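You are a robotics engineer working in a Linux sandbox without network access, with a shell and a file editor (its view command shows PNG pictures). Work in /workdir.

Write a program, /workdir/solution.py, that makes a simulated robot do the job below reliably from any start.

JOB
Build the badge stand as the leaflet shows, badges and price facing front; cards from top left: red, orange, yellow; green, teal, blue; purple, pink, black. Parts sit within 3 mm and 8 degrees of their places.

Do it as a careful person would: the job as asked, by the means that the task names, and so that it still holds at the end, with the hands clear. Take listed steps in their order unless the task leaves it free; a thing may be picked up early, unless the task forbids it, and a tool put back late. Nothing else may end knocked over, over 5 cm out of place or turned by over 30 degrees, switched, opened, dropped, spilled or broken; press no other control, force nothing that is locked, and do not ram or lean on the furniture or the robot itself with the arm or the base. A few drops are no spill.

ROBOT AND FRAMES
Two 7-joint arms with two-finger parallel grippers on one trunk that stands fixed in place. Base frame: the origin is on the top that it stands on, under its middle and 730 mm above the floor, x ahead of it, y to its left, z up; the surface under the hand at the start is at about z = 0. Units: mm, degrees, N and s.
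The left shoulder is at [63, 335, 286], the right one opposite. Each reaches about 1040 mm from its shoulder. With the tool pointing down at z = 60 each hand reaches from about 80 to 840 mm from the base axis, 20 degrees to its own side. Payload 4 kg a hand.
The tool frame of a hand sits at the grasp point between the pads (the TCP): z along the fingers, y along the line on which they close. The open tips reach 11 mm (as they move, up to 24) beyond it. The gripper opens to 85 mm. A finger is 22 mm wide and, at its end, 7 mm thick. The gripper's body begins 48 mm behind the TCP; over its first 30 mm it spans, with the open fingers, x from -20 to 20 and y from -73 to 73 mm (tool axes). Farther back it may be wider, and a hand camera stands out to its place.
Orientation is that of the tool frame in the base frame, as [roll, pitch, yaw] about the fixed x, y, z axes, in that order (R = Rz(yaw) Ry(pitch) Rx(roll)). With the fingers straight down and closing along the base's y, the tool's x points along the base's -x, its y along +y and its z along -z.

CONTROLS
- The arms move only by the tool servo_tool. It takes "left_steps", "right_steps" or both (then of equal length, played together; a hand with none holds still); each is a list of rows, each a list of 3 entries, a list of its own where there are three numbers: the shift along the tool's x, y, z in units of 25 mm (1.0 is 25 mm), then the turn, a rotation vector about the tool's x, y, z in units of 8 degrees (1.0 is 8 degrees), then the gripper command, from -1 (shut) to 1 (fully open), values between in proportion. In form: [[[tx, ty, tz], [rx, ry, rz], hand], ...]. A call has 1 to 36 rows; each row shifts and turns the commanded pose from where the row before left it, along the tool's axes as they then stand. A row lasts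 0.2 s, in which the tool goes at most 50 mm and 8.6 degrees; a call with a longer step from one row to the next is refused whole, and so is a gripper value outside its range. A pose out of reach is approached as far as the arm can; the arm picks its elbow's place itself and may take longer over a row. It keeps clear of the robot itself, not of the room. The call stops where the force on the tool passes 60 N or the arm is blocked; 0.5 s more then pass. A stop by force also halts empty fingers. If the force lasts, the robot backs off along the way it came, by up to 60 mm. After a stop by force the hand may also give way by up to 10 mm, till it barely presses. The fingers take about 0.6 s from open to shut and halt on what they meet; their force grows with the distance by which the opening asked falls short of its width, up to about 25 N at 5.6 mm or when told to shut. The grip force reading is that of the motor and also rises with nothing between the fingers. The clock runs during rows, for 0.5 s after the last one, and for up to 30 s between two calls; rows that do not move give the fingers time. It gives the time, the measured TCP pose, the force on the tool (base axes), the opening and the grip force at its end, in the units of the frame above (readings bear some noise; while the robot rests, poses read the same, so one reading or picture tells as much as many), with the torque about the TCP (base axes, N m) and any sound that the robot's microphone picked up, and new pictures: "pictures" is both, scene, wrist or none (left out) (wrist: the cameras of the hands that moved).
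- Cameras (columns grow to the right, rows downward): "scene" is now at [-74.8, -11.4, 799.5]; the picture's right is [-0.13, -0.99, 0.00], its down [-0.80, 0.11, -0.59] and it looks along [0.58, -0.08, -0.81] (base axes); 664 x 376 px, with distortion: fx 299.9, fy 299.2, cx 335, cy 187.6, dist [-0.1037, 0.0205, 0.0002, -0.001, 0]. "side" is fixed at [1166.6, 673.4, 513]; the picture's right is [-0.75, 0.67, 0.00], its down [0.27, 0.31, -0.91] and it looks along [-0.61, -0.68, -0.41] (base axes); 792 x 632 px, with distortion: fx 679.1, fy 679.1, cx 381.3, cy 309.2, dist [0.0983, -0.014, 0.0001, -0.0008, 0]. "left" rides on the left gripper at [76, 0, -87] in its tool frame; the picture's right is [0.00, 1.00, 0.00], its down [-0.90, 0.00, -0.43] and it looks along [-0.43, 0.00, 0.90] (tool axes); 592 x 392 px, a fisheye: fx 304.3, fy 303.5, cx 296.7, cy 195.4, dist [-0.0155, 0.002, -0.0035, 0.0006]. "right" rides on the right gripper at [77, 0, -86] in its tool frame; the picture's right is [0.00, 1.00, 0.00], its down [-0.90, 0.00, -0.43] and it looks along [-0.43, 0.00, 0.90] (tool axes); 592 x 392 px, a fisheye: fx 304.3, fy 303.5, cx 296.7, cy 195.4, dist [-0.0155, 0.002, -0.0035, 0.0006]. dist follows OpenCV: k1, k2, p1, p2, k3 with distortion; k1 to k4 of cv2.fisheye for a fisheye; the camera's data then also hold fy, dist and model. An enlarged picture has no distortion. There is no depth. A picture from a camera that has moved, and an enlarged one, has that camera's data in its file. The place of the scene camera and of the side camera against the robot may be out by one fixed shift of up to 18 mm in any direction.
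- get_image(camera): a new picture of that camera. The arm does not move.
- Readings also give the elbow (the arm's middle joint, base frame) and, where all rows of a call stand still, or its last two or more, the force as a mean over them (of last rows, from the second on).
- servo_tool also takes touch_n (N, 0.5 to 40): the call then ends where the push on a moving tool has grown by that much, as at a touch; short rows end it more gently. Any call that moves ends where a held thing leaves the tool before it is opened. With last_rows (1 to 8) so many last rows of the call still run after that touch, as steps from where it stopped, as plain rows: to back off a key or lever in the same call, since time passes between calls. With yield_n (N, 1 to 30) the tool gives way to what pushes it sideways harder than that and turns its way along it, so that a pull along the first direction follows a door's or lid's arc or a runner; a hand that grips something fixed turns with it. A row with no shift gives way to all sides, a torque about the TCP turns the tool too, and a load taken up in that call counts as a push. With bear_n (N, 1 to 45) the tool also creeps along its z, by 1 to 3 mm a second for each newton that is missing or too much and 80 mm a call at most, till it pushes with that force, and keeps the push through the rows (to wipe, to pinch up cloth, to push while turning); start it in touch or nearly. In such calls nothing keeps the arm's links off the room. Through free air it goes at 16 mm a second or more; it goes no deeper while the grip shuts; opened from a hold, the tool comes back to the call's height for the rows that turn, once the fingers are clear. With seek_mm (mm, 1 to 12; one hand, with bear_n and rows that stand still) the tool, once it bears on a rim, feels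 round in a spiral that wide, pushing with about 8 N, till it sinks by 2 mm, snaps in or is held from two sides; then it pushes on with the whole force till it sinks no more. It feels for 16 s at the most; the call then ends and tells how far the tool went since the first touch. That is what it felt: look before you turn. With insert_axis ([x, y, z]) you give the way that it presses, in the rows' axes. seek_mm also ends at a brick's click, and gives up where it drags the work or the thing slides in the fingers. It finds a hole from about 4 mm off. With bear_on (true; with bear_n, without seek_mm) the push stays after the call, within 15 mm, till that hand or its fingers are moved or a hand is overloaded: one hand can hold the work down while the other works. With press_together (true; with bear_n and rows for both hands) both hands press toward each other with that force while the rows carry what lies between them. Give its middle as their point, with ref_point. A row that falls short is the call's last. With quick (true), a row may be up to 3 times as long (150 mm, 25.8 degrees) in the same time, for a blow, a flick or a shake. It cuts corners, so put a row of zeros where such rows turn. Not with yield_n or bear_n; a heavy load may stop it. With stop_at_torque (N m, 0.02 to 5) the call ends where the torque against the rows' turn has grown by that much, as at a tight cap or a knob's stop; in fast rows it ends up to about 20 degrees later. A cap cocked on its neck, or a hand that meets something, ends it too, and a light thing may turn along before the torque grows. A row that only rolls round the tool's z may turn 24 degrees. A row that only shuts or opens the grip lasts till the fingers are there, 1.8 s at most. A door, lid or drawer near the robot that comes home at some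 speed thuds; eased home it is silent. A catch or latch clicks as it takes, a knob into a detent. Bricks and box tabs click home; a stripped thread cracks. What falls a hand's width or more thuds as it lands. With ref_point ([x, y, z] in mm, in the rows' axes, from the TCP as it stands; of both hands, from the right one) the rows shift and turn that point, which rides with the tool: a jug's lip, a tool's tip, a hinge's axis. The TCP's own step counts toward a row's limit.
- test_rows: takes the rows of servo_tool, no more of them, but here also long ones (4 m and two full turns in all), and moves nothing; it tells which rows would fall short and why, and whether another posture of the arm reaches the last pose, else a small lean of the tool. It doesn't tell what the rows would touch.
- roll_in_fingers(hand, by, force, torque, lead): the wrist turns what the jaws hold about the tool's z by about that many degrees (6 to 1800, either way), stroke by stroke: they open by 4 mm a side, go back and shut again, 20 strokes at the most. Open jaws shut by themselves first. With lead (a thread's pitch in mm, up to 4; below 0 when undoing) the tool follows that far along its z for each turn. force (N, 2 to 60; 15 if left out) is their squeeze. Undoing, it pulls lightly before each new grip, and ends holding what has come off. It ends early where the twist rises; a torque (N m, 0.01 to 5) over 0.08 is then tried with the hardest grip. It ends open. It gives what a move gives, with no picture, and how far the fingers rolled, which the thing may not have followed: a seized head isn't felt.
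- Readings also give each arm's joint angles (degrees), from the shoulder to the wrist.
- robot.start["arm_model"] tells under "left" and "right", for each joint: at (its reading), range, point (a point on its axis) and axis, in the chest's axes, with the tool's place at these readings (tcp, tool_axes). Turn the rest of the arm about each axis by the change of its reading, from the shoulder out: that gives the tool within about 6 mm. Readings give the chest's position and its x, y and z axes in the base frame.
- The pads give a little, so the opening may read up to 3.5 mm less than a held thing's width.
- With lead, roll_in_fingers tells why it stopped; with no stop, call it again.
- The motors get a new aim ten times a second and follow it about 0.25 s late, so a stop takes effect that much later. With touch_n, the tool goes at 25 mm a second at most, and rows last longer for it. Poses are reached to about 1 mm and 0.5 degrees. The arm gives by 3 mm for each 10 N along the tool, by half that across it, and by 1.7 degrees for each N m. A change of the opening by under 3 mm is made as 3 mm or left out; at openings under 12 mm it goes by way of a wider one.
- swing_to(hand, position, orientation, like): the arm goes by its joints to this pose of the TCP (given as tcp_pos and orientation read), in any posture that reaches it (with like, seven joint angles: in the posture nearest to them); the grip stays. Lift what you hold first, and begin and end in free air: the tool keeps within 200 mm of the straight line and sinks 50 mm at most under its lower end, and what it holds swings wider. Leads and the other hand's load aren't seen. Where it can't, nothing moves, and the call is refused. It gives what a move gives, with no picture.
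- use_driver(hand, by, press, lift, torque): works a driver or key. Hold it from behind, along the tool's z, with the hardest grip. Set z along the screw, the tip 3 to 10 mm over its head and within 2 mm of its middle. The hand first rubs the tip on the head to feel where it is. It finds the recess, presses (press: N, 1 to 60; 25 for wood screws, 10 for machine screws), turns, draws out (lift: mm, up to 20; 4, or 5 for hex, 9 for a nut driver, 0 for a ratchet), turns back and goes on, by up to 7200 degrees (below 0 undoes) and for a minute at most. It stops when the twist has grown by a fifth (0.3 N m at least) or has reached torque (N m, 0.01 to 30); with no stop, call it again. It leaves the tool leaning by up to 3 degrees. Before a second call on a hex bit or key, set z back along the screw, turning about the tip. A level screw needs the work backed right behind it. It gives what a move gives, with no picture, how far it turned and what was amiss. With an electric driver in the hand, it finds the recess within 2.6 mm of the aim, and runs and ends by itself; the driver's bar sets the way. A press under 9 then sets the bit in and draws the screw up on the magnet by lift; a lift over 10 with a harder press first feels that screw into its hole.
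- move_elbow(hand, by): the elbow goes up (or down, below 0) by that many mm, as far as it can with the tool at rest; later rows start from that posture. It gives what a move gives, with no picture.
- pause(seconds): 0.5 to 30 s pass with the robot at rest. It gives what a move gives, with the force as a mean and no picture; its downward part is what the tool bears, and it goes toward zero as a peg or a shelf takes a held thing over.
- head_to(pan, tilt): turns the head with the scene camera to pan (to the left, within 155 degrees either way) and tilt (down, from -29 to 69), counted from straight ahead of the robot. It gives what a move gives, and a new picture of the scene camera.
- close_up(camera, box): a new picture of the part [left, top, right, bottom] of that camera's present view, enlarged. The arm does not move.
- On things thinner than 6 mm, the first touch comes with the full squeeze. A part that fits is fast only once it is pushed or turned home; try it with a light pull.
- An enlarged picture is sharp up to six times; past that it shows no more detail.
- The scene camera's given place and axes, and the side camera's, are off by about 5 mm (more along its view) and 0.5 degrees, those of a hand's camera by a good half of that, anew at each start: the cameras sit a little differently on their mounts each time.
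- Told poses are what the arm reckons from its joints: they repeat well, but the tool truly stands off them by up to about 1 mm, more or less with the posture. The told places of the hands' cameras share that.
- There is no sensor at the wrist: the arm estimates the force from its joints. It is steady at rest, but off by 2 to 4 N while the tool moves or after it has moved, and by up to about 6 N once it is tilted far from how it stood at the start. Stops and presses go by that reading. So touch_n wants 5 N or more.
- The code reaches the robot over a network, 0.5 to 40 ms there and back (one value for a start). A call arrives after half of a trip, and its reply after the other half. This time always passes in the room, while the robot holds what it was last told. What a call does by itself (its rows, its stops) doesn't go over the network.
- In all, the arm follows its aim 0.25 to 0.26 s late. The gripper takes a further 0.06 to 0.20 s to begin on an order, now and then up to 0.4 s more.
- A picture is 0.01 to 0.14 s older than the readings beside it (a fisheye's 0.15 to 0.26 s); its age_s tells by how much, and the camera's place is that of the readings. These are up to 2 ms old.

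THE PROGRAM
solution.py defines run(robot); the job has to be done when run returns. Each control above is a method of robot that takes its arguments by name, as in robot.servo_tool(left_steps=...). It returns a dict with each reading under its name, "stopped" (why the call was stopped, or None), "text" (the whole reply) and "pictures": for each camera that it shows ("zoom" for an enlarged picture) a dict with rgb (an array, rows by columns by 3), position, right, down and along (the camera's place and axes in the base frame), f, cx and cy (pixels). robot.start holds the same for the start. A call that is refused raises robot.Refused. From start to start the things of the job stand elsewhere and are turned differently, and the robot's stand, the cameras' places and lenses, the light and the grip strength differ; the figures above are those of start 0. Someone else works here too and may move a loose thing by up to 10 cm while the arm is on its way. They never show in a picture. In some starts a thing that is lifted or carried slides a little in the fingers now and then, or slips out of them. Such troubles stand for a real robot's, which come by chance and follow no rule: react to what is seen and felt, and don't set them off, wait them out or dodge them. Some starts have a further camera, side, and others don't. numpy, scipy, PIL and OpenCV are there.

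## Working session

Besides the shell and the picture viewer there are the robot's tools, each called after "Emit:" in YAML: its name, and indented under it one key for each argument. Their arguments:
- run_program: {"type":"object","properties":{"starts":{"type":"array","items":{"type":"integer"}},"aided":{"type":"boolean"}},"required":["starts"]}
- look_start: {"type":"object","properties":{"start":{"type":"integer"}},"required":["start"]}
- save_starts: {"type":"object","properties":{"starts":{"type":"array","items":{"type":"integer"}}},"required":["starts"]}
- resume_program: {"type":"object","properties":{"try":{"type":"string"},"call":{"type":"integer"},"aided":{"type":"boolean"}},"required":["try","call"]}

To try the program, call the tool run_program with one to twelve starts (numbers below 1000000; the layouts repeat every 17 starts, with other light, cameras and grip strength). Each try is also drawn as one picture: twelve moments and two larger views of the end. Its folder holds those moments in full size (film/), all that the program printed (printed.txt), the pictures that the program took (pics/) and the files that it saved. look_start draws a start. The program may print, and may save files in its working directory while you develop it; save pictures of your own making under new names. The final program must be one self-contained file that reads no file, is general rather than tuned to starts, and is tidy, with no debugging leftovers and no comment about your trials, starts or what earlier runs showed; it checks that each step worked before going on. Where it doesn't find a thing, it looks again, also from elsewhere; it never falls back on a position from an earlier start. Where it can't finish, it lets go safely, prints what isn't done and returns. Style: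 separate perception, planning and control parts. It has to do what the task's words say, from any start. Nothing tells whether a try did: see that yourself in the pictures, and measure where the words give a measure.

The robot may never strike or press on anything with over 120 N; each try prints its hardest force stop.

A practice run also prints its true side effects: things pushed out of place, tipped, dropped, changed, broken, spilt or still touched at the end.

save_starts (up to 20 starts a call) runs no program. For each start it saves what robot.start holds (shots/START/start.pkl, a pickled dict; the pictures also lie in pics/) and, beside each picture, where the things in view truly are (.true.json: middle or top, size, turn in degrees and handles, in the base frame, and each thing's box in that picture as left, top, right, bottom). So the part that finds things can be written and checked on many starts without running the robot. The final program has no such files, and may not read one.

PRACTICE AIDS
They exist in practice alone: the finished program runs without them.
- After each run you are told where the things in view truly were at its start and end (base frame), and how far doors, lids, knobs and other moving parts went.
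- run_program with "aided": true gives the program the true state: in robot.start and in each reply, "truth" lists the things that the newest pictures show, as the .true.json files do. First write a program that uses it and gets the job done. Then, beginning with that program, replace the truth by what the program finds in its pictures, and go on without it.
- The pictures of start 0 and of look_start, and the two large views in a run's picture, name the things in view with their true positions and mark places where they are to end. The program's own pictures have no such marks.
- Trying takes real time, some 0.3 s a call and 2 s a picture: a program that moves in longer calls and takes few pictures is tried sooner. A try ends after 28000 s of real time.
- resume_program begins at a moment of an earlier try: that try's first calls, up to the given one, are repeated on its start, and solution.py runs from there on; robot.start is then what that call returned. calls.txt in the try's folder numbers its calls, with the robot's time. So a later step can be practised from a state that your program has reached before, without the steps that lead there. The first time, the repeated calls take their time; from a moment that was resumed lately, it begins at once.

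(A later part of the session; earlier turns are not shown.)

Emit:
run_program:
  starts: [48,49,50,51,52,53,54,55]
  aided: true

```text
start 48: the program ran to its end; ended at 1633 s after 708 calls; force stops 0; side effects: none; picture: runs/017_start48/film.png
truly, at the start (base frame, mm): stepped cheek middle [675.0, -45.0, 57.0], turned 90.0 degrees; stepped cheek middle [675.0, 125.0, 57.0], turned 90.0 degrees; plain rail middle [568.0, -155.0, 20.0], turned -178.0 degrees; plain rail middle [548.0, -253.0, 20.0], turned -178.0 degrees; drilled rail middle [525.0, -212.0, 20.0], turned 180.0 degrees; dowel post middle [675.0, 255.0, 61.0], turned 90.0 degrees; dowel post middle [675.0, 325.0, 61.0], turned 90.0 degrees; header sign middle [487.0, -352.0, 30.0], turned 0.0 degrees; price slate middle [610.0, 320.0, 25.0], turned 90.0 degrees; red badge card middle [513.0, 220.0, 44.0], turned 90.0 degrees; orange badge card middle [613.0, 220.0, 44.0], turned 90.0 degrees; yellow badge card middle [413.0, 320.0, 44.0], turned 90.0 degrees; green badge card middle [563.0, 220.0, 44.0], turned 90.0 degrees; teal badge card middle [463.0, 220.0, 44.0], turned 90.0 degrees; blue badge card middle [463.0, 320.0, 44.0], turned 90.0 degrees; purple badge card middle [413.0, 220.0, 44.0], turned 90.0 degrees
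truly, at the end (base frame, mm): stepped cheek middle [509.0, 113.0, 66.0], turned -180.0 degrees; stepped cheek middle [510.0, -83.0, 66.0], turned -180.0 degrees; plain rail middle [555.0, 15.0, 53.0], turned 90.0 degrees; plain rail middle [509.0, 14.0, 83.0], turned -90.0 degrees; drilled rail middle [464.0, 14.0, 113.0], turned -90.0 degrees; dowel post middle [463.0, 128.0, 160.0], turned 90.0 degrees; dowel post middle [464.0, -100.0, 160.0], turned 91.0 degrees; header sign middle [464.0, 13.0, 217.0], turned -90.0 degrees; price slate middle [452.0, -240.0, 25.0], turned -180.0 degrees; red badge card middle [469.0, -48.0, 148.0], turned 90.0 degrees; orange badge card middle [469.0, 14.0, 148.0], turned 90.0 degrees; yellow badge card middle [469.0, 76.0, 148.0], turned 90.0 degrees; green badge card middle [515.0, -48.0, 118.0], turned 90.0 degrees; teal badge card middle [515.0, 14.0, 118.0], turned 90.0 degrees; blue badge card middle [515.0, 76.0, 118.0], turned 90.0 degrees; purple badge card middle [561.0, -47.0, 88.0], turned 90.0 degrees
the purple card was dropped for practice; looking for it
the black card was dropped for practice; looking for it
the price slate was dropped for practice; looking for it
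the price slate could not be passed on; looking for it
there is no grip for the price slate
there is no grip for the price slate
not done: price slate

start 49: the program ran to its end; ended at 1531 s after 675 calls; force stops 0; side effects: none; picture: runs/017_start49/film.png
truly, at the start (base frame, mm): stepped cheek middle [775.0, -45.0, 57.0], turned 90.0 degrees; stepped cheek middle [775.0, 125.0, 57.0], turned 90.0 degrees; plain rail middle [710.0, -366.0, 11.0], turned 0.0 degrees; plain rail middle [625.0, -267.0, 20.0], turned 180.0 degrees; drilled rail middle [625.0, -212.0, 20.0], turned 180.0 degrees; dowel post middle [775.0, 255.0, 61.0], turned 90.0 degrees; dowel post middle [775.0, 325.0, 61.0], turned 90.0 degrees; header sign middle [625.0, -322.0, 30.0], turned 180.0 degrees; price slate middle [710.0, 320.0, 25.0], turned 90.0 degrees; red badge card middle [613.0, 220.0, 44.0], turned 90.0 degrees; orange badge card middle [713.0, 220.0, 44.0], turned 90.0 degrees; yellow badge card middle [513.0, 320.0, 44.0], turned 90.0 degrees; green badge card middle [663.0, 220.0, 44.0], turned 90.0 degrees; teal badge card middle [563.0, 220.0, 44.0], turned 90.0 degrees; blue badge card middle [563.0, 320.0, 44.0], turned 90.0 degrees; purple badge card middle [513.0, 220.0, 44.0], turned 90.0 degrees
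truly, at the end (base frame, mm): stepped cheek middle [609.0, -83.0, 66.0], turned 180.0 degrees; stepped cheek middle [610.0, 113.0, 66.0], turned 180.0 degrees; plain rail middle [609.0, 15.0, 83.0], turned -90.0 degrees; plain rail middle [656.0, 15.0, 53.0], turned -90.0 degrees; drilled rail middle [563.0, 15.0, 113.0], turned -90.0 degrees; dowel post middle [563.0, -99.0, 160.0], turned 90.0 degrees; dowel post middle [695.0, 177.0, 15.0], turned 109.0 degrees; header sign middle [625.0, -322.0, 30.0], turned -180.0 degrees; price slate middle [695.0, 16.0, 36.0], turned 90.0 degrees; red badge card middle [569.0, -47.0, 148.0], turned 90.0 degrees; orange badge card middle [569.0, 14.0, 148.0], turned 90.0 degrees; yellow badge card middle [569.0, 76.0, 148.0], turned 90.0 degrees; green badge card middle [615.0, -47.0, 118.0], turned 90.0 degrees; teal badge card middle [615.0, 15.0, 118.0], turned 90.0 degrees; blue badge card middle [615.0, 77.0, 118.0], turned 90.0 degrees; purple badge card middle [661.0, -47.0, 88.0], turned 90.0 degrees
the cheek was dropped for practice; looking for it
the plain rail was dropped for practice; looking for it
the red card was dropped for practice; looking for it
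the blue card was dropped for practice; looking for it
the blue card could not be passed on; looking for it
the dowel was dropped for practice; looking for it
there is no grip for the right dowel
there is no grip for the right dowel
there is no grip for the right dowel
there is no grip for the right dowel
there is no grip for the right dowel
there is no grip for the right dowel
not done: right dowel, header

start 50: the program ran to its end; ended at 1971 s after 873 calls; force stops 0; side effects: none; picture: runs/017_start50/film.png
truly, at the start (base frame, mm): stepped cheek middle [725.0, -45.0, 57.0], turned 90.0 degrees; stepped cheek middle [725.0, 125.0, 57.0], turned 90.0 degrees; plain rail middle [575.0, -157.0, 20.0], turned 180.0 degrees; plain rail middle [626.0, -263.0, 20.0], turned -7.0 degrees; drilled rail middle [575.0, -212.0, 20.0], turned 180.0 degrees; dowel post middle [725.0, 255.0, 61.0], turned 90.0 degrees; dowel post middle [725.0, 325.0, 61.0], turned 90.0 degrees; header sign middle [575.0, -322.0, 30.0], turned 180.0 degrees; price slate middle [660.0, 320.0, 25.0], turned 90.0 degrees; red badge card middle [563.0, 220.0, 44.0], turned 90.0 degrees; orange badge card middle [663.0, 220.0, 44.0], turned 90.0 degrees; yellow badge card middle [463.0, 320.0, 44.0], turned 90.0 degrees; green badge card middle [613.0, 220.0, 44.0], turned 90.0 degrees; teal badge card middle [513.0, 220.0, 44.0], turned 90.0 degrees; blue badge card middle [513.0, 320.0, 44.0], turned 90.0 degrees; purple badge card middle [463.0, 220.0, 44.0], turned 90.0 degrees
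truly, at the end (base frame, mm): stepped cheek middle [560.0, -83.0, 66.0], turned 180.0 degrees; stepped cheek middle [560.0, 113.0, 66.0], turned 180.0 degrees; plain rail middle [607.0, 14.0, 53.0], turned 90.0 degrees; plain rail middle [560.0, 15.0, 83.0], turned -90.0 degrees; drilled rail middle [514.0, 15.0, 113.0], turned 90.0 degrees; dowel post middle [514.0, -99.0, 160.0], turned 90.0 degrees; dowel post middle [514.0, 129.0, 160.0], turned -87.0 degrees; header sign middle [514.0, 15.0, 217.0], turned 90.0 degrees; price slate middle [675.0, 90.0, 11.0], turned 91.0 degrees; red badge card middle [520.0, -47.0, 148.0], turned 90.0 degrees; orange badge card middle [520.0, 15.0, 148.0], turned 90.0 degrees; yellow badge card middle [520.0, 77.0, 148.0], turned 90.0 degrees; green badge card middle [566.0, -47.0, 118.0], turned 90.0 degrees; teal badge card middle [566.0, 15.0, 118.0], turned 90.0 degrees; blue badge card middle [566.0, 77.0, 118.0], turned 90.0 degrees; purple badge card middle [612.0, -48.0, 88.0], turned 90.0 degrees
the drilled rail was dropped for practice; looking for it
the red card was dropped for practice; looking for it
the teal card was dropped for practice; looking for it
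the pink card was dropped for practice; looking for it
the dowel was dropped for practice; looking for it
the dowel could not be passed on; looking for it
the dowel is not rightly between the fingers; looking for it
the price slate was dropped for practice; looking for it
there is no grip for the price slate
there is no grip for the price slate
not done: price slate

start 51: the program ran to its end; ended at 1984 s after 845 calls; force stops 0; side effects: none; picture: runs/017_start51/film.png
truly, at the start (base frame, mm): stepped cheek middle [725.0, -45.0, 57.0], turned 90.0 degrees; stepped cheek middle [725.0, 125.0, 57.0], turned 90.0 degrees; plain rail middle [575.0, -157.0, 20.0], turned 180.0 degrees; plain rail middle [575.0, -267.0, 20.0], turned 180.0 degrees; drilled rail middle [575.0, -212.0, 20.0], turned 180.0 degrees; dowel post middle [725.0, 255.0, 61.0], turned 90.0 degrees; dowel post middle [725.0, 325.0, 61.0], turned 90.0 degrees; header sign middle [575.0, -322.0, 30.0], turned 180.0 degrees; price slate middle [660.0, 320.0, 25.0], turned 90.0 degrees; red badge card middle [563.0, 220.0, 44.0], turned 90.0 degrees; orange badge card middle [663.0, 220.0, 44.0], turned 90.0 degrees; yellow badge card middle [463.0, 320.0, 44.0], turned 90.0 degrees; green badge card middle [613.0, 220.0, 44.0], turned 90.0 degrees; teal badge card middle [513.0, 220.0, 44.0], turned 90.0 degrees; blue badge card middle [513.0, 320.0, 44.0], turned 90.0 degrees; purple badge card middle [463.0, 220.0, 44.0], turned 90.0 degrees
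truly, at the end (base frame, mm): stepped cheek middle [560.0, -83.0, 66.0], turned 180.0 degrees; stepped cheek middle [559.0, 113.0, 66.0], turned 180.0 degrees; plain rail middle [559.0, 15.0, 83.0], turned 90.0 degrees; plain rail middle [605.0, 15.0, 53.0], turned 90.0 degrees; drilled rail middle [513.0, 15.0, 113.0], turned 90.0 degrees; dowel post middle [513.0, 129.0, 160.0], turned 90.0 degrees; dowel post middle [513.0, -99.0, 160.0], turned 90.0 degrees; header sign middle [513.0, 15.0, 217.0], turned 90.0 degrees; price slate middle [629.0, 31.0, 31.0], turned 92.0 degrees; red badge card middle [519.0, -48.0, 148.0], turned 90.0 degrees; orange badge card middle [519.0, 14.0, 148.0], turned 90.0 degrees; yellow badge card middle [519.0, 77.0, 148.0], turned 90.0 degrees; green badge card middle [565.0, -47.0, 118.0], turned 90.0 degrees; teal badge card middle [565.0, 16.0, 118.0], turned 90.0 degrees; blue badge card middle [565.0, 77.0, 118.0], turned 90.0 degrees; purple badge card middle [611.0, -48.0, 88.0], turned 90.0 degrees
the plain rail slipped out of the fingers; looking for it
the drilled rail was dropped for practice; looking for it
the red card was dropped for practice; looking for it
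the black card was dropped for practice; looking for it
the price slate was dropped for practice; looking for it
there is no grip for the price slate
there is no grip for the price slate
not done: price slate

start 52: the program ran to its end; ended at 1479 s after 669 calls; force stops 0; side effects: none; picture: runs/017_start52/film.png
truly, at the start (base frame, mm): stepped cheek middle [725.0, -45.0, 57.0], turned 90.0 degrees; stepped cheek middle [725.0, 125.0, 57.0], turned 90.0 degrees; plain rail middle [575.0, -157.0, 20.0], turned 180.0 degrees; plain rail middle [575.0, -267.0, 20.0], turned 180.0 degrees; drilled rail middle [575.0, -212.0, 20.0], turned 180.0 degrees; dowel post middle [725.0, 255.0, 61.0], turned 90.0 degrees; dowel post middle [725.0, 325.0, 61.0], turned 90.0 degrees; header sign middle [575.0, -322.0, 30.0], turned 180.0 degrees; price slate middle [660.0, 320.0, 25.0], turned 90.0 degrees; red badge card middle [563.0, 220.0, 44.0], turned 90.0 degrees; orange badge card middle [663.0, 220.0, 44.0], turned 90.0 degrees; yellow badge card middle [463.0, 320.0, 44.0], turned 90.0 degrees; green badge card middle [613.0, 220.0, 44.0], turned 90.0 degrees; teal badge card middle [513.0, 220.0, 44.0], turned 90.0 degrees; blue badge card middle [513.0, 320.0, 44.0], turned 90.0 degrees; purple badge card middle [463.0, 220.0, 44.0], turned 90.0 degrees
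truly, at the end (base frame, mm): stepped cheek middle [561.0, 113.0, 66.0], turned 180.0 degrees; stepped cheek middle [560.0, -83.0, 66.0], turned 180.0 degrees; plain rail middle [560.0, 14.0, 83.0], turned -90.0 degrees; plain rail middle [606.0, 14.0, 53.0], turned 90.0 degrees; drilled rail middle [514.0, 15.0, 113.0], turned 90.0 degrees; dowel post middle [603.0, 170.0, 15.0], turned -61.0 degrees; dowel post middle [513.0, -99.0, 160.0], turned 90.0 degrees; header sign middle [575.0, -322.0, 30.0], turned 180.0 degrees; price slate middle [645.0, 14.0, 36.0], turned 90.0 degrees; red badge card middle [519.0, -46.0, 148.0], turned 90.0 degrees; orange badge card middle [519.0, 15.0, 148.0], turned 90.0 degrees; yellow badge card middle [520.0, 77.0, 148.0], turned 90.0 degrees; green badge card middle [566.0, -48.0, 118.0], turned 90.0 degrees; teal badge card middle [566.0, 14.0, 118.0], turned 90.0 degrees; blue badge card middle [566.0, 76.0, 118.0], turned 90.0 degrees; purple badge card middle [611.0, -48.0, 88.0], turned 90.0 degrees
the cheek was dropped for practice; looking for it
the plain rail was dropped for practice; looking for it
the drilled rail was dropped for practice; looking for it
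the yellow card slipped out of the fingers; looking for it
the black card was dropped for practice; looking for it
the dowel was dropped for practice; looking for it
the dowel could not be passed on; looking for it
there is no grip for the right dowel
there is no grip for the right dowel
there is no grip for the right dowel
there is no grip for the right dowel
there is no grip for the right dowel
the price slate was dropped for practice; looking for it
there is no grip for the right dowel
not done: right dowel, header

start 53: the program ran to its end; ended at 1360 s after 647 calls; force stops 0; side effects: none; picture: runs/017_start53/film.png
truly, at the start (base frame, mm): stepped cheek middle [725.0, -45.0, 57.0], turned 90.0 degrees; stepped cheek middle [725.0, 125.0, 57.0], turned 90.0 degrees; plain rail middle [575.0, -157.0, 20.0], turned 180.0 degrees; plain rail middle [575.0, -267.0, 20.0], turned 180.0 degrees; drilled rail middle [575.0, -212.0, 20.0], turned 180.0 degrees; dowel post middle [725.0, 255.0, 61.0], turned 90.0 degrees; dowel post middle [725.0, 325.0, 61.0], turned 90.0 degrees; header sign middle [575.0, -322.0, 30.0], turned 180.0 degrees; price slate middle [660.0, 320.0, 25.0], turned 90.0 degrees; red badge card middle [563.0, 220.0, 44.0], turned 90.0 degrees; orange badge card middle [663.0, 220.0, 44.0], turned 90.0 degrees; yellow badge card middle [463.0, 320.0, 44.0], turned 90.0 degrees; green badge card middle [613.0, 220.0, 44.0], turned 90.0 degrees; teal badge card middle [513.0, 220.0, 44.0], turned 90.0 degrees; blue badge card middle [513.0, 320.0, 44.0], turned 90.0 degrees; purple badge card middle [463.0, 220.0, 44.0], turned 90.0 degrees
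truly, at the end (base frame, mm): stepped cheek middle [559.0, 113.0, 66.0], turned -180.0 degrees; stepped cheek middle [560.0, -83.0, 66.0], turned -180.0 degrees; plain rail middle [606.0, 15.0, 53.0], turned -90.0 degrees; plain rail middle [559.0, 15.0, 83.0], turned 90.0 degrees; drilled rail middle [514.0, 15.0, 113.0], turned 90.0 degrees; dowel post middle [514.0, -99.0, 160.0], turned 91.0 degrees; dowel post middle [514.0, 128.0, 160.0], turned 90.0 degrees; header sign middle [513.0, 15.0, 217.0], turned 90.0 degrees; price slate middle [645.0, 15.0, 36.0], turned 90.0 degrees; red badge card middle [520.0, -48.0, 148.0], turned 90.0 degrees; orange badge card middle [519.0, 15.0, 148.0], turned 90.0 degrees; yellow badge card middle [519.0, 76.0, 148.0], turned 90.0 degrees; green badge card middle [565.0, -48.0, 118.0], turned 90.0 degrees; teal badge card middle [565.0, 14.0, 118.0], turned 90.0 degrees; blue badge card middle [564.0, 77.0, 118.0], turned 90.0 degrees; purple badge card middle [611.0, -46.0, 88.0], turned 90.0 degrees
the cheek was dropped for practice; looking for it
the plain rail was dropped for practice; looking for it
the header was dropped for practice; looking for it
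the price slate was dropped for practice; looking for it
the stand is built

start 54: the program ran to its end; ended at 2223 s after 906 calls; force stops 0; side effects: none; picture: runs/017_start54/film.png
truly, at the start (base frame, mm): stepped cheek middle [725.0, -45.0, 57.0], turned 90.0 degrees; stepped cheek middle [725.0, 125.0, 57.0], turned 90.0 degrees; plain rail middle [575.0, -157.0, 20.0], turned 180.0 degrees; plain rail middle [575.0, -267.0, 20.0], turned 180.0 degrees; drilled rail middle [575.0, -212.0, 20.0], turned 180.0 degrees; dowel post middle [725.0, 255.0, 61.0], turned 90.0 degrees; dowel post middle [725.0, 325.0, 61.0], turned 90.0 degrees; header sign middle [575.0, -322.0, 30.0], turned 180.0 degrees; price slate middle [660.0, 320.0, 25.0], turned 90.0 degrees; red badge card middle [563.0, 220.0, 44.0], turned 90.0 degrees; orange badge card middle [663.0, 220.0, 44.0], turned 90.0 degrees; yellow badge card middle [463.0, 320.0, 44.0], turned 90.0 degrees; green badge card middle [613.0, 220.0, 44.0], turned 90.0 degrees; teal badge card middle [513.0, 220.0, 44.0], turned 90.0 degrees; blue badge card middle [513.0, 320.0, 44.0], turned 90.0 degrees; purple badge card middle [463.0, 220.0, 44.0], turned 90.0 degrees
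truly, at the end (base frame, mm): stepped cheek middle [561.0, 113.0, 66.0], turned 180.0 degrees; stepped cheek middle [560.0, -83.0, 66.0], turned 180.0 degrees; plain rail middle [606.0, 15.0, 53.0], turned -90.0 degrees; plain rail middle [560.0, 15.0, 83.0], turned -90.0 degrees; drilled rail middle [514.0, 15.0, 113.0], turned -90.0 degrees; dowel post middle [514.0, -99.0, 160.0], turned 89.0 degrees; dowel post middle [526.0, 175.0, 15.0], turned -71.0 degrees; header sign middle [575.0, -322.0, 30.0], turned 180.0 degrees; price slate middle [645.0, 17.0, 40.0], turned 90.0 degrees; red badge card middle [519.0, -47.0, 148.0], turned 90.0 degrees; orange badge card middle [520.0, 16.0, 148.0], turned 90.0 degrees; yellow badge card middle [520.0, 77.0, 148.0], turned 90.0 degrees; green badge card middle [565.0, -47.0, 118.0], turned 90.0 degrees; teal badge card middle [565.0, 14.0, 118.0], turned 90.0 degrees; blue badge card middle [566.0, 76.0, 118.0], turned 90.0 degrees; purple badge card middle [611.0, -47.0, 88.0], turned 90.0 degrees
the cheek was dropped for practice; looking for it
the plain rail was dropped for practice; looking for it
the drilled rail was dropped for practice; looking for it
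the orange card was dropped for practice; looking for it
the green card was dropped for practice; looking for it
the dowel was dropped for practice; looking for it
the dowel was dropped for practice; looking for it
there is no grip for the right dowel
there is no grip for the right dowel
there is no grip for the right dowel
there is no grip for the right dowel
there is no grip for the right dowel
the price slate was dropped for practice; looking for it
the price slate is not rightly between the fingers; looking for it
the price slate is not rightly between the fingers; looking for it
there is no grip for the right dowel
not done: right dowel, header

start 55: the program ran to its end; ended at 1818 s after 756 calls; force stops 0; side effects: none; picture: runs/017_start55/film.png
truly, at the start (base frame, mm): stepped cheek middle [725.0, -45.0, 57.0], turned 90.0 degrees; stepped cheek middle [725.0, 125.0, 57.0], turned 90.0 degrees; plain rail middle [575.0, -157.0, 20.0], turned 180.0 degrees; plain rail middle [575.0, -267.0, 20.0], turned 180.0 degrees; drilled rail middle [575.0, -212.0, 20.0], turned 180.0 degrees; dowel post middle [725.0, 255.0, 61.0], turned 90.0 degrees; dowel post middle [725.0, 325.0, 61.0], turned 90.0 degrees; header sign middle [639.0, -325.0, 30.0], turned 7.0 degrees; price slate middle [660.0, 320.0, 25.0], turned 90.0 degrees; red badge card middle [563.0, 220.0, 44.0], turned 90.0 degrees; orange badge card middle [663.0, 220.0, 44.0], turned 90.0 degrees; yellow badge card middle [463.0, 320.0, 44.0], turned 90.0 degrees; green badge card middle [613.0, 220.0, 44.0], turned 90.0 degrees; teal badge card middle [513.0, 220.0, 44.0], turned 90.0 degrees; blue badge card middle [513.0, 320.0, 44.0], turned 90.0 degrees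; purple badge card middle [463.0, 220.0, 44.0], turned 90.0 degrees
truly, at the end (base frame, mm): stepped cheek middle [560.0, 113.0, 66.0], turned -180.0 degrees; stepped cheek middle [560.0, -83.0, 66.0], turned -180.0 degrees; plain rail middle [560.0, 15.0, 83.0], turned -90.0 degrees; plain rail middle [606.0, 15.0, 53.0], turned -90.0 degrees; drilled rail middle [514.0, 15.0, 113.0], turned -90.0 degrees; dowel post middle [513.0, 129.0, 160.0], turned 89.0 degrees; dowel post middle [514.0, -100.0, 160.0], turned 90.0 degrees; header sign middle [513.0, 15.0, 217.0], turned 90.0 degrees; price slate middle [645.0, 15.0, 36.0], turned 90.0 degrees; red badge card middle [519.0, -47.0, 148.0], turned 90.0 degrees; orange badge card middle [519.0, 15.0, 148.0], turned 90.0 degrees; yellow badge card middle [519.0, 76.0, 148.0], turned 90.0 degrees; green badge card middle [566.0, -47.0, 118.0], turned 90.0 degrees; teal badge card middle [565.0, 15.0, 118.0], turned 90.0 degrees; blue badge card middle [565.0, 76.0, 118.0], turned 90.0 degrees; purple badge card middle [611.0, -48.0, 88.0], turned 90.0 degrees
the plain rail was dropped for practice; looking for it
the right arm finds no way
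the plain rail is not where it was; looking for it
the teal card was dropped for practice; looking for it
the teal card is not to be seen
there is no grip for the teal card
there is no grip for the teal card
there is no grip for the teal card
there is no grip for the teal card
there is no grip for the teal card
there is no grip for the teal card
the header was dropped for practice; looking for it
not done: teal card
```

```bash
cd /workdir && cat src/e_plan.py
```

```text
class Seat:
    """A place in the stand: the kind of part it takes, the seats that carry it, and the part once it is in."""

    def __init__(self, name, kind, bearers=(), mouth=None):
        self.name, self.kind, self.bearers, self.mouth = name, kind, bearers, mouth
        self.part = None
        self.tries = 0

    def carriers(self):
        return [seat.part for seat in self.bearers]

    def suits(self, part):
        return part.kind is self.kind and (part.kind is not CARD or part.name == self.name)

    def goal(self, above=None):
        """The part's pose when it is home, or when its foot is that far above the mouth."""
        mouth = self.mouth(*(part.pose for part in self.carriers()))
        return mouth @ shift(z=-self.kind.depth if above is None else above)

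    def rest(self):
        return self.goal() @ turn(X, self.kind.slump)

    def entering(self, above, end):
        """The part's pose on its way in: that end of its foot leads, drawn in a little, until it is below the mouth."""
        sign = np.sign(self.kind.heel) * (1 if end > 1 else -1)
        corner = self.kind.foot[int(sign > 0)]
        inward, tip = np.interp(above, (-3.5, -1.5), (0, 1.5)), np.interp(above, (-8, -5), (0, self.kind.heel))
        return self.goal(above) @ shift(*corner - sign * inward * X) @ turn(Y, sign * tip) @ shift(*-corner)

    def height(self, part):
        """How far the lower end of the part's foot is above the mouth."""
        return apply(inv(self.goal(0)) @ part.pose, self.kind.foot)[:, 2].min()

    def miss(self, at, above=None):
        """How far the worse end of the foot of a part at that pose is from its goal, along each axis."""
        return np.abs(apply(inv(self.goal(above)) @ at, self.kind.foot) - self.kind.foot).max(0)

    def take(self, part):
        """Counts the part as built in if it sits here within the tolerance, and tells whether it does."""
        for at in (part.pose @ turn(Z, angle) for angle in self.kind.turns):
            if np.linalg.norm(self.miss(at)) < SEATED_MM and tilt_of(inv(self.rest()) @ at) < SEATED_DEGREES:
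                self.part, part.pose, part.anchor = part, at, at
                return True
        return False

    def scopes(self, part):
        """For each carrier, points round the bits of it and of the part that are to meet."""
        mouth, scopes = self.goal(0), []
        for carrier in self.carriers():
            middle, reach = 0 * X, np.abs(self.kind.shape.corners).max(0) + 32
            if len(self.bearers) > 1:
                middle, reach = apply(inv(mouth), carrier.middle) * X, vec(45, 45, 60)
            points = apply(inv(mouth), np.vstack([part.corners(), carrier.corners()]))
            scopes.append(apply(mouth, np.clip(points, middle - reach, middle + reach)))
        return scopes


def leaflet_steps(base):
    """The leaflet's steps, each a list of seats.  Facing the stand's front, left to right is along the base's y."""

    def fixed(T):
        return lambda carrier: carrier @ T

    def bridging(point):
        return lambda left, right: spanning(apply(left, point), apply(right, point))

    ground = Seat("base", BASE)
    ground.part = base
    sides = (("left", -1), ("right", 1))
    cheeks = [Seat(f"{name} cheek", CHEEK, [ground], fixed(shift(CHEEK_SLOT[0], s * CHEEK_SLOT[1])))
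              for name, s in sides]
    rails = [Seat(f"{name} rail", kind, cheeks, bridging(vec(x, 0, top)))
             for name, kind, (x, top) in zip(("low", "middle", "top"), (RAIL, RAIL, DRILLED), CHEEK_STEPS)]
    lean = turn(X, CARD_LEAN)
    cards = [[Seat(f"{colour} card", CARD, [rail], fixed(shift((i - 1) * CARD_PITCH, 0, RAIL_SIZE[2]) @ lean))
              for i, colour in enumerate(row)] for row, rail in zip(CARD_ROWS, rails[::-1])]
    posts = [Seat(f"{name} dowel", POST, rails[-1:], fixed(shift(s * POST_HOLE, 0, RAIL_SIZE[2]))) for name, s in sides]
    header = Seat("header", HEADER, posts, bridging(vec(0, 0, POST_LENGTH)))
    slate = Seat("price slate", SLATE, [ground], fixed(shift(SLATE_SLOT) @ turn(Z, 90)))
    return [cheeks, rails[:2], rails[2:], *cards, posts, [header], [slate]]


class Grip:
    """A way for one arm to hold a part: the tool's pose in the part's frame, and the jaws' width."""

    def __init__(self, arm, part, tool, width, cost):
        self.arm, self.part, self.tool, self.width, self.cost = arm, part, tool, width, cost
        self.opening = width + 2 * JAW_ROOM[0]
        self.spin = 0

    @property
    def delicate(self):
        """Whether it takes a card by its edges, which must be held but not squeezed."""
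        return self.part.kind is CARD and self.width > 50

    def at(self, part_pose):
        return part_pose @ self.tool

    def turned(self, degrees):
        """The same grip on a part that looks alike when turned by that much."""
        grip = copy.copy(self)
        grip.tool = turn(Z, degrees) @ self.tool
        return grip

    def straddles(self):
        """Whether nothing but the pads' faces meets the part."""
        hand = Body("hand", hand_shape(math.ceil(self.width + 1)), self.tool)
        return separation(hand, self.part.moved(np.eye(4))) > 0.2

    def fit_opening(self, poses, obstacles, margin):
        """Narrows the opening until the hand keeps the margin at these poses; tells whether it does."""
        if all(self.arm.kin.reaches(T, 6, 5 * margin) for T in poses):
            for opening in (self.width + 2 * room for room in JAW_ROOM):
                if opening <= self.opening and all(clearance(self.arm.bodies(T, opening), obstacles) >= margin
                                                   for T in poses):
                    self.opening = opening
                    return True
        return False


def backed(T, by):
    """The tool pose drawn back as nearly upward as the open pads can slide."""
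    return shift(*by * unit(Z - T[2, 1] * T[:3, 1])) @ T


def squared(hold, planned):
    """The part's pose in the hand once the pads have centred it and turned it flat against them."""
    step = untwist(hold @ inv(planned))
    return twist(step * vec(1, 0, 1, 0, 1, 0)) @ planned


def doubt_at(frame, spread):
    """Spreads along and about the axes of a frame that is given in a part's, as a covariance in the part's axes."""
    R, lever = frame[:3, :3], np.cross(np.eye(3), frame[:3, 3])
    carry = np.block([[R, np.radians(lever @ R)], [np.zeros((3, 3)), R]])
    return carry @ np.diag(np.square(spread)) @ carry.T


def doubt_in_hand(hold, spread):
    return doubt_at(inv(hold) @ shift(z=12), spread)


def held_poses(arm):
    """Where the load may be, each with how unsure that is: as it was gripped, slid down, or swung about the pads."""
    slides = [shift(z=-by) @ arm.pose for by in (4, 10)]
    swings = [arm.pose @ shift(z=12) @ turn(Y, angle) @ shift(z=-12) for angle in (-6, 6)]
    return [*((arm.pose @ arm.grasp, doubt_in_hand(arm.grasp, doubt)) for doubt in (FIRM_DOUBT, HOLD_DOUBT)),
            *((tool @ arm.grasp, doubt_in_hand(arm.grasp, SLID_DOUBT)) for tool in slides + swings)]


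def rosette(radius):
    """Offsets that pass through the middle in every direction while they sink a little."""
    steps = np.arange(1, 37)
    out = radius * np.sin(steps * math.pi / 3)
    way = np.radians(90 + 10 * steps)
    return zip(out * np.cos(way), out * np.sin(way), np.maximum(0.5 - 0.5 * steps, -1.5 - steps / 36))


def seating_grips(arms, part, seat):
    """Grips that leave the foot free, best first: upright, central, by the nearer arm, its camera on the outside."""
    grips, usual, goal = [], part.kind.pinches[0], seat.goal()
    for arm, pinch, flip, lean in itertools.product(arms, part.kind.pinches, (0, 180), range(-45, 46, 5)):
        x, low, axis, width = pinch
        tool, tip = tool_down(flip + (90 if axis is X else 0), lean), fingertip(width)
        pad = tool[:3, 2] * (tip - 8)
        tool = shift(x - pad[0], -pad[1], low - tip * tool[2, 2] + PAD_HALF * abs(tool[2, 0])) @ tool
        cost = abs(lean) / 8 + abs(x - usual[0]) / 25 + abs(low - usual[1]) / 3
        cost -= arm.sign * (part.pose[1, 3] / 150 + 0.2 * (goal @ tool)[1, 0])
        grips.append(Grip(arm, part, tool, width, cost))
    return sorted(grips, key=lambda grip: grip.cost)


def handiest(grip, at):
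    """The turns that leave the part alike, first those with the camera on the far side and the most reach left."""
    poses = {angle: grip.turned(angle).at(at) for angle in grip.part.kind.turns}
    return sorted(poses, key=lambda angle: -poses[angle][0, 0] - grip.arm.kin.slack(poses[angle]) / 100)


def for_seat(grip, seat, obstacles, margin):
    """The grip, turned so that the hand can set the part into the seat, or None."""
    for angle in handiest(grip, seat.goal()):
        turned = grip.turned(angle)
        poses = [turned.at(seat.goal(above)) for above in (None, HIGH_HOVER)]
        if turned.fit_opening(poses, obstacles, margin) and turned.straddles():
            return turned
    return None


def choose_grip(arms, part, seat, scene):
    """The cheapest grip on the part that works both where it is and at the seat, or None."""
    options = [grip for grip in seating_grips(arms, part, seat) if grip.at(part.gripped)[2, 2] < -0.5]
    obstacles = scene.bodies(part) + (scene.ground if tilt_of(part.gripped) > 3 else [])
    for margin, option in itertools.product((3.5, 1.5), options):
        grip = for_seat(option, seat, obstacles, margin)
        for spin in handiest(grip, part.gripped) if grip else ():
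            T = grip.turned(spin).at(part.gripped)
            if grip.fit_opening([T, backed(T, LIFT)], obstacles, margin):
                grip.spin, grip.cost = spin, grip.cost - margin
                return grip
    return None


def choose_part(arms, parts, seat, twin, scene):
    """The grip on whichever part suits the seat, bearing in mind that the other must suit its twin."""
    plans = []
    for part in parts:
        grip = choose_grip(arms, part, seat, scene)
        if grip:
            rest = [choose_grip(arms, other, twin, scene) for other in parts if twin and other is not part]
            plans.append((grip.cost + sum(later.cost if later else 20 for later in rest), grip))
    return min(plans, key=lambda plan: plan[0])[1] if plans else None


def clasping_grips(arms, part, scene):
    """Grips, best first, that lift the part however it lies, reaching as far round it as the ground allows."""
    options, obstacles = [], scene.bodies(part) + scene.ground
    for (rank, (middle, axis, width)), way, angle in itertools.product(enumerate(part.kind.clasps), (1, -1), range(0, 360, 15)):
        along = apply(turn(axis, angle), np.roll(axis, 1))
        frame = pose(np.array([np.cross(way * axis, along), way * axis, along]).T, middle)
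        T = part.pose @ frame
        for arm in arms if T[2, 2] < -0.55 else ():
            cost = rank / 6 + (180 - tilt_of(T)) / 15 - arm.sign * T[1, 3] / 300 - min(arm.kin.ease(T), 30) / 15
            options.append((cost, arm, frame, width))
    for cost, arm, frame, width in sorted(options, key=lambda option: option[0]):
        for depth in (12, 8, 5.5, 4, 3, 2, 1):
            grip = Grip(arm, part, frame @ shift(z=depth - fingertip(width)), width, cost)
            T = grip.at(part.pose)
            if grip.straddles() and clearance(arm.bodies(T, width), obstacles) > -0.7 and \
                    grip.fit_opening([T, backed(T, LIFT)], obstacles, 1.2):
                yield grip
                break


def standing_off(grip, at, other):
    """The tool pose, drawn straight back from the grip, where the hand is in open air beside the other arm."""
    for by in range(0, 200, 10):
        T = grip.at(at) @ shift(z=-by)
        if clearance(grip.arm.bodies(T, grip.opening), [grip.part.moved(at), *other], 60) > 48:
            break
    return T


def meetings(giver, taker, obstacles):
    """Poses for a part, best first, at which both grips on it can be had, each hand coming from its own side."""
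    a, b = giver.tool[:3, 2], taker.tool[:3, 2]
    down, across = unit(a + b), unit(b - a) * giver.arm.sign
    centred = pose(np.array([np.cross(down, across), across, -down])) @ shift(*(giver.tool + taker.tool)[:3, 3] / -2)
    options = []
    for x, y, z, yaw, pitch, roll in itertools.product((440, 520, 600), (0, 90, -90), (230, 300, 370),
                                                       (0, 30, -30), (0, 20, -20), (0, 15, -15)):
        at = upright(x, y, z, yaw) @ turn(Y, pitch) @ turn(X, roll) @ centred
        poses = [(grip.arm.kin, grip.at(at) @ shift(z=-by)) for grip in (giver, taker) for by in (0, 100)]
        if all(kin.slack(T) > 25 for kin, T in poses):
            options.append((min(30, *(kin.ease(T) for kin, T in poses)) - z / 40 - (abs(yaw) + abs(roll)) / 15, at))
    for merit, at in sorted(options, key=lambda option: -option[0])[:60]:
        arms = [grip.arm.bodies(grip.at(at), grip.opening) for grip in (giver, taker)]
        if merit > 3 and clearance([*arms[0], *arms[1], giver.part.moved(at)], obstacles) > 35 and \
                min(clearance(arms[0][1:], arms[1]), clearance(arms[0], arms[1][1:])) > 30:
            yield at


def can_meet(giver, taker):
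    """Whether the two hands can come at the part together, and draw back from it, without touching."""
    if not -0.75 < giver.tool[:3, 2] @ taker.tool[:3, 2] < 0.65:
        return False
    return all(separation(*(Body("hand", hand_shape(round(grip.opening)), grip.tool @ shift(z=-by))
                            for grip, by in zip((giver, taker), backs))) > 5
               for backs in ((0, 0), (0, 20), (20, 0), (0, 45), (45, 0)))


def hand_overs(giver, other, seat, scene):
    """Ways to pass a held part on, best first: the other arm's grip for the seat, and the part's pose meanwhile."""
    obstacles = scene.bodies(giver.part)
    for option in seating_grips([other], giver.part, seat):
        if any(can_meet(giver, option.turned(angle)) for angle in seat.kind.turns):
            grip = for_seat(option, seat, obstacles, 2.5)
            for spin in seat.kind.turns if grip else ():
                if can_meet(giver, grip.turned(spin)):
                    for at in itertools.islice(meetings(giver, grip.turned(spin), obstacles), 2):
                        grip.spin = spin
                        yield grip, at


def showings(giver, other, scene):
    """Ways to hold a sheet up so that the other arm's camera faces its front: both arms' tool poses."""
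    for dip, heading in itertools.product((115, 130), range(0, 360, 45)):
        tool = shift(*giver.part.kind.middle) @ turn(X, 90) @ look_pose(0 * X, 230, heading, dip)
        viewer = Grip(other, giver.part, tool, 70, 0)
        if giver.tool[1, 2] < 0.5 and can_meet(giver, viewer):
            for at in itertools.islice(meetings(giver, viewer, scene.bodies(giver.part)), 1):
                yield giver.at(at), viewer.at(at)


def choose_rescue(arms, parts, seat, scene):
    """A grip that lifts one of the parts, if possible such that the other arm can take it over for the seat."""
    grips = [grip for part in parts for grip in itertools.islice(clasping_grips(arms, part, scene), 25)]
    passable = (grip for grip in grips if next(hand_overs(grip, arms[grip.arm is arms[0]], seat, scene), None))
    return next(itertools.chain(passable, grips), None)


def room(arm, T, obstacles, other):
    """How far the arm and its load stay from the things, and less by a margin from the other arm."""
    movers = arm.laden(T)
    return min(clearance(movers, obstacles), clearance(movers, other, 60) - 20)


def route(arm, start, goal, obstacles, other):
    """Waypoints that take the arm to the goal clear of everything, or None.

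    It rises, crosses as low as it can and comes down; an empty hand in open air may go straight or slant.
    """
    kin, ends = arm.kin, (start, goal)
    tight = min(6, *(kin.ease(T) - 3 for T in ends))
    free = [room(arm, T, obstacles, other) for T in ends]
    open_air = [arm.load is None and space > 24 for space in free]

    def clear(A, B, margin):
        way, length, whirl = kin.line(A, B)
        stops = (way(s) for s in np.linspace(0, 1, 2 + int(length / 20 + whirl / 6)))
        return all(kin.slack(T) > 2 and kin.ease(T) > tight and room(arm, T, obstacles, other) >= margin for T in stops)

    @functools.lru_cache(maxsize=None)
    def exits(end, height):
        T, margin = ends[end], min(8.0, free[end] / 2, free[end] - 1.5)
        for slant in (0 * X, arm.sign * Y, -X, X)[:4 if open_air[end] else 1]:
            top = kin.eased(shift(*0.7 * slant * (height - T[2, 3])) @ at_height(T, height), min(15, kin.slack(T)))
            if clear(T, top, 20 if slant.any() else margin):
                return [T, top][not open_air[end]:]
        return [T][not open_air[end]:]

    for margin, height in itertools.product((16, 7), np.arange(max(T[2, 3] for T in ends), 420, 20)):
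        for over in itertools.product(exits(0, height), exits(1, height)) if free[1] > -1.5 else ():
            if clear(*over, margin + 6 * any(open_air)):
                return [T for T, before in zip([*over, goal], [start, *over]) if max(gap(before, T)) > 0.5]
    return None


def passage(arm, other, goal, obstacles):
    """Moves, as (arm, waypoints), that bring the arm to the goal; either arm may have to stand aside first."""
    for legs in ([(arm, goal)],
                 [(other, parked(other)), (arm, goal)],
                 [(other, parked(other)), (arm, parked(arm)), (arm, goal)],
                 [(arm, parked(arm)), (other, parked(other)), (arm, goal)]):
        at, moves = {arm: arm.aim, other: other.aim}, []
        if other.load is not None:
            legs = [leg for leg in legs if leg[0] is arm]
        for mover, to in legs:
            still = other if mover is arm else arm
            path = route(mover, at[mover], to, obstacles, still.laden(at[still]))
            if path is None:
                break
            moves.append((mover, path))
            at[mover] = to
        else:
            return moves
    return None


def resting_places(arm, attitude, scene):
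    """Tool poses, roomiest first, that hold the load just above a free patch of the mat or the base."""
    obstacles, places = scene.bodies(arm.load), []
    for x, y, angle, ground in itertools.product(range(400, 781, 30), range(-390, 391, 30), (0, 90, -90),
                                                 (scene.mat, scene.base)):
        T = upright(x, y, 0, angle) @ pose(attitude[:3, :3])
        T = raised(T, ground.bounds()[1][2] + 12 - arm.load.moved(T @ arm.hold).bounds()[0][2])
        inside = np.abs(apply(inv(ground.pose), arm.load.moved(T @ arm.hold).corners())) < ground.shape.corners.max(0)
        if inside[:, :2].all() and arm.kin.slack(T) > 30:
            others = [body for body in obstacles if body is not ground]
            places.append((clearance(arm.laden(T), others, 60) - gap(T, arm.aim)[0] / 30, T))
    return [T for _, T in sorted(places, key=lambda place: -place[0])[:20] if arm.kin.reaches(T)]


def parked(arm):
    return shift(480, arm.sign * 400, 330) @ tool_down(-arm.sign * 90)


def viewpoints(arm, target, obstacles, other, headings, dips, distances):
    """Poses from which the arm can look at the target, well clear of everything, with the way up open."""
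    for heading, dip, distance, above in itertools.product(headings, dips, distances, (8, -12)):
        T = look_pose(target, distance, heading, dip, above)
        if arm.kin.slack(T) > 12 and T[2, 2] < -0.6 and T[2, 3] > 70 and arm.kin.reaches(T):
            column = [body for z in np.arange(T[2, 3], max(T[2, 3] + 1, 300), 70) for body in arm.bodies(at_height(T, z), 85)]
            if clearance(column[:2], obstacles) > 25 and clearance(column, other, 60) > 45:
                yield T


class Lookouts:
    """The places from which one arm can watch the other hold a part at a given pose, and what each would tell.

    They keep clear of the worker there and at the poses that it will be `passing`.
    """

    def __init__(self, observer, grip, at, carriers, passing, obstacles):
        worker, T, bodies = grip.arm, grip.at(at), [grip.part.moved(at), *carriers]
        at_work = worker.bodies(T, grip.width)
        busy = [body for tool in (T, *passing) for body in worker.bodies(tool, 40)]
        self.observer, self.spent = observer, []
        self.places = list(viewpoints(observer, at[:3, 3], [*obstacles, bodies[0]], busy,
                                      -observer.sign * np.arange(30, 211, 20), (24, 36, 50, 65), (240, 320, 400, 500)))
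        stay = observer.bodies(observer.aim, 85)
        if clearance(stay, [*obstacles, bodies[0]]) > 25 and clearance(stay, busy, 60) > 45:
            self.places.append(observer.aim)
        feet = apply(at, grip.part.kind.foot)
        self.gains = [forecast(observer.view(place, at_work + observer.bodies(place, 85)), bodies, obstacles,
                               STANCE_DOUBT, feet) for place in self.places]
        prior = block_diag(doubt_in_hand(inv(grip.tool), HOLD_DOUBT), *(np.diag(c.kind.play ** 2) for c in carriers))
        self.known = np.linalg.inv(prior) + forecast(worker.view(T, at_work), bodies, obstacles, STANCE_DOUBT, feet)
        self.levers = [self.lever(bodies, foot) for foot in feet]

    @staticmethod
    def lever(bodies, point):
        """How the bodies' motions move a point of the first against the nearest of the others, chiefly sideways."""
        nearest = sorted(bodies[1:], key=lambda body: np.linalg.norm(body.pose[:3, 3] - point))[:1]
        columns = []
        for body in bodies:
            R, sign = body.pose[:3, :3], (body is bodies[0]) - (body in nearest)
            columns += [sign * R, sign * np.radians(np.cross(R.T, point - body.pose[:3, 3])).T]
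        return np.diag([1, 1, 0.5]) @ np.hstack(columns)

    def best(self, used=()):
        """The places that add most to those used; one that has been tried in vain counts for less."""
        known, options = self.known, []
        for other in used if self.places else ():
            known = known + self.gains[np.argmin([sum(gap(place, other)) for place in self.places])]
        for place, gain in zip(self.places, self.gains):
            if all(gap(place, other)[0] > 70 for other in used):
                cover = np.linalg.inv(known + gain)
                doubt = math.sqrt(max(np.trace(lever @ cover @ lever.T) for lever in self.levers))
                stale = sum(gap(place, other)[0] < 70 for other in self.spent)
                options.append((doubt * (1 + 0.25 * stale - 0.1 * (max(gap(place, self.observer.aim)) < 3)), place))
        return [place for _, place in sorted(options, key=lambda option: option[0])[:6]]


def ring_of_views(arms, target, obstacles, count):
    """Poses, for each arm, that between them see the target from sides as different as can be."""
    options = [(arm, T) for arm in arms
               for T in viewpoints(arm, target, obstacles, [], range(0, 360, 30), (45, 62, 80), (260, 330, 430))]
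    eyes = np.array([apply(T, CAMERA_MOUNT[:3, 3]) - target for _, T in options]).reshape(-1, 3)
    novelty, chosen = np.full(len(options), 0.8), []
    for _ in range(min(count, len(options))):
        chosen.append(np.argmax(novelty - np.linalg.norm(eyes, axis=1) / 900 + unit(eyes)[:, 2] / 4))
        novelty = np.minimum(novelty, np.linalg.norm(unit(eyes) - unit(eyes[chosen[-1]]), axis=1))
    return {arm: sorted((options[i][1] for i in chosen if options[i][0] is arm),
                        key=lambda T: arm.kin.posture(T)[6]) for arm in arms}
```

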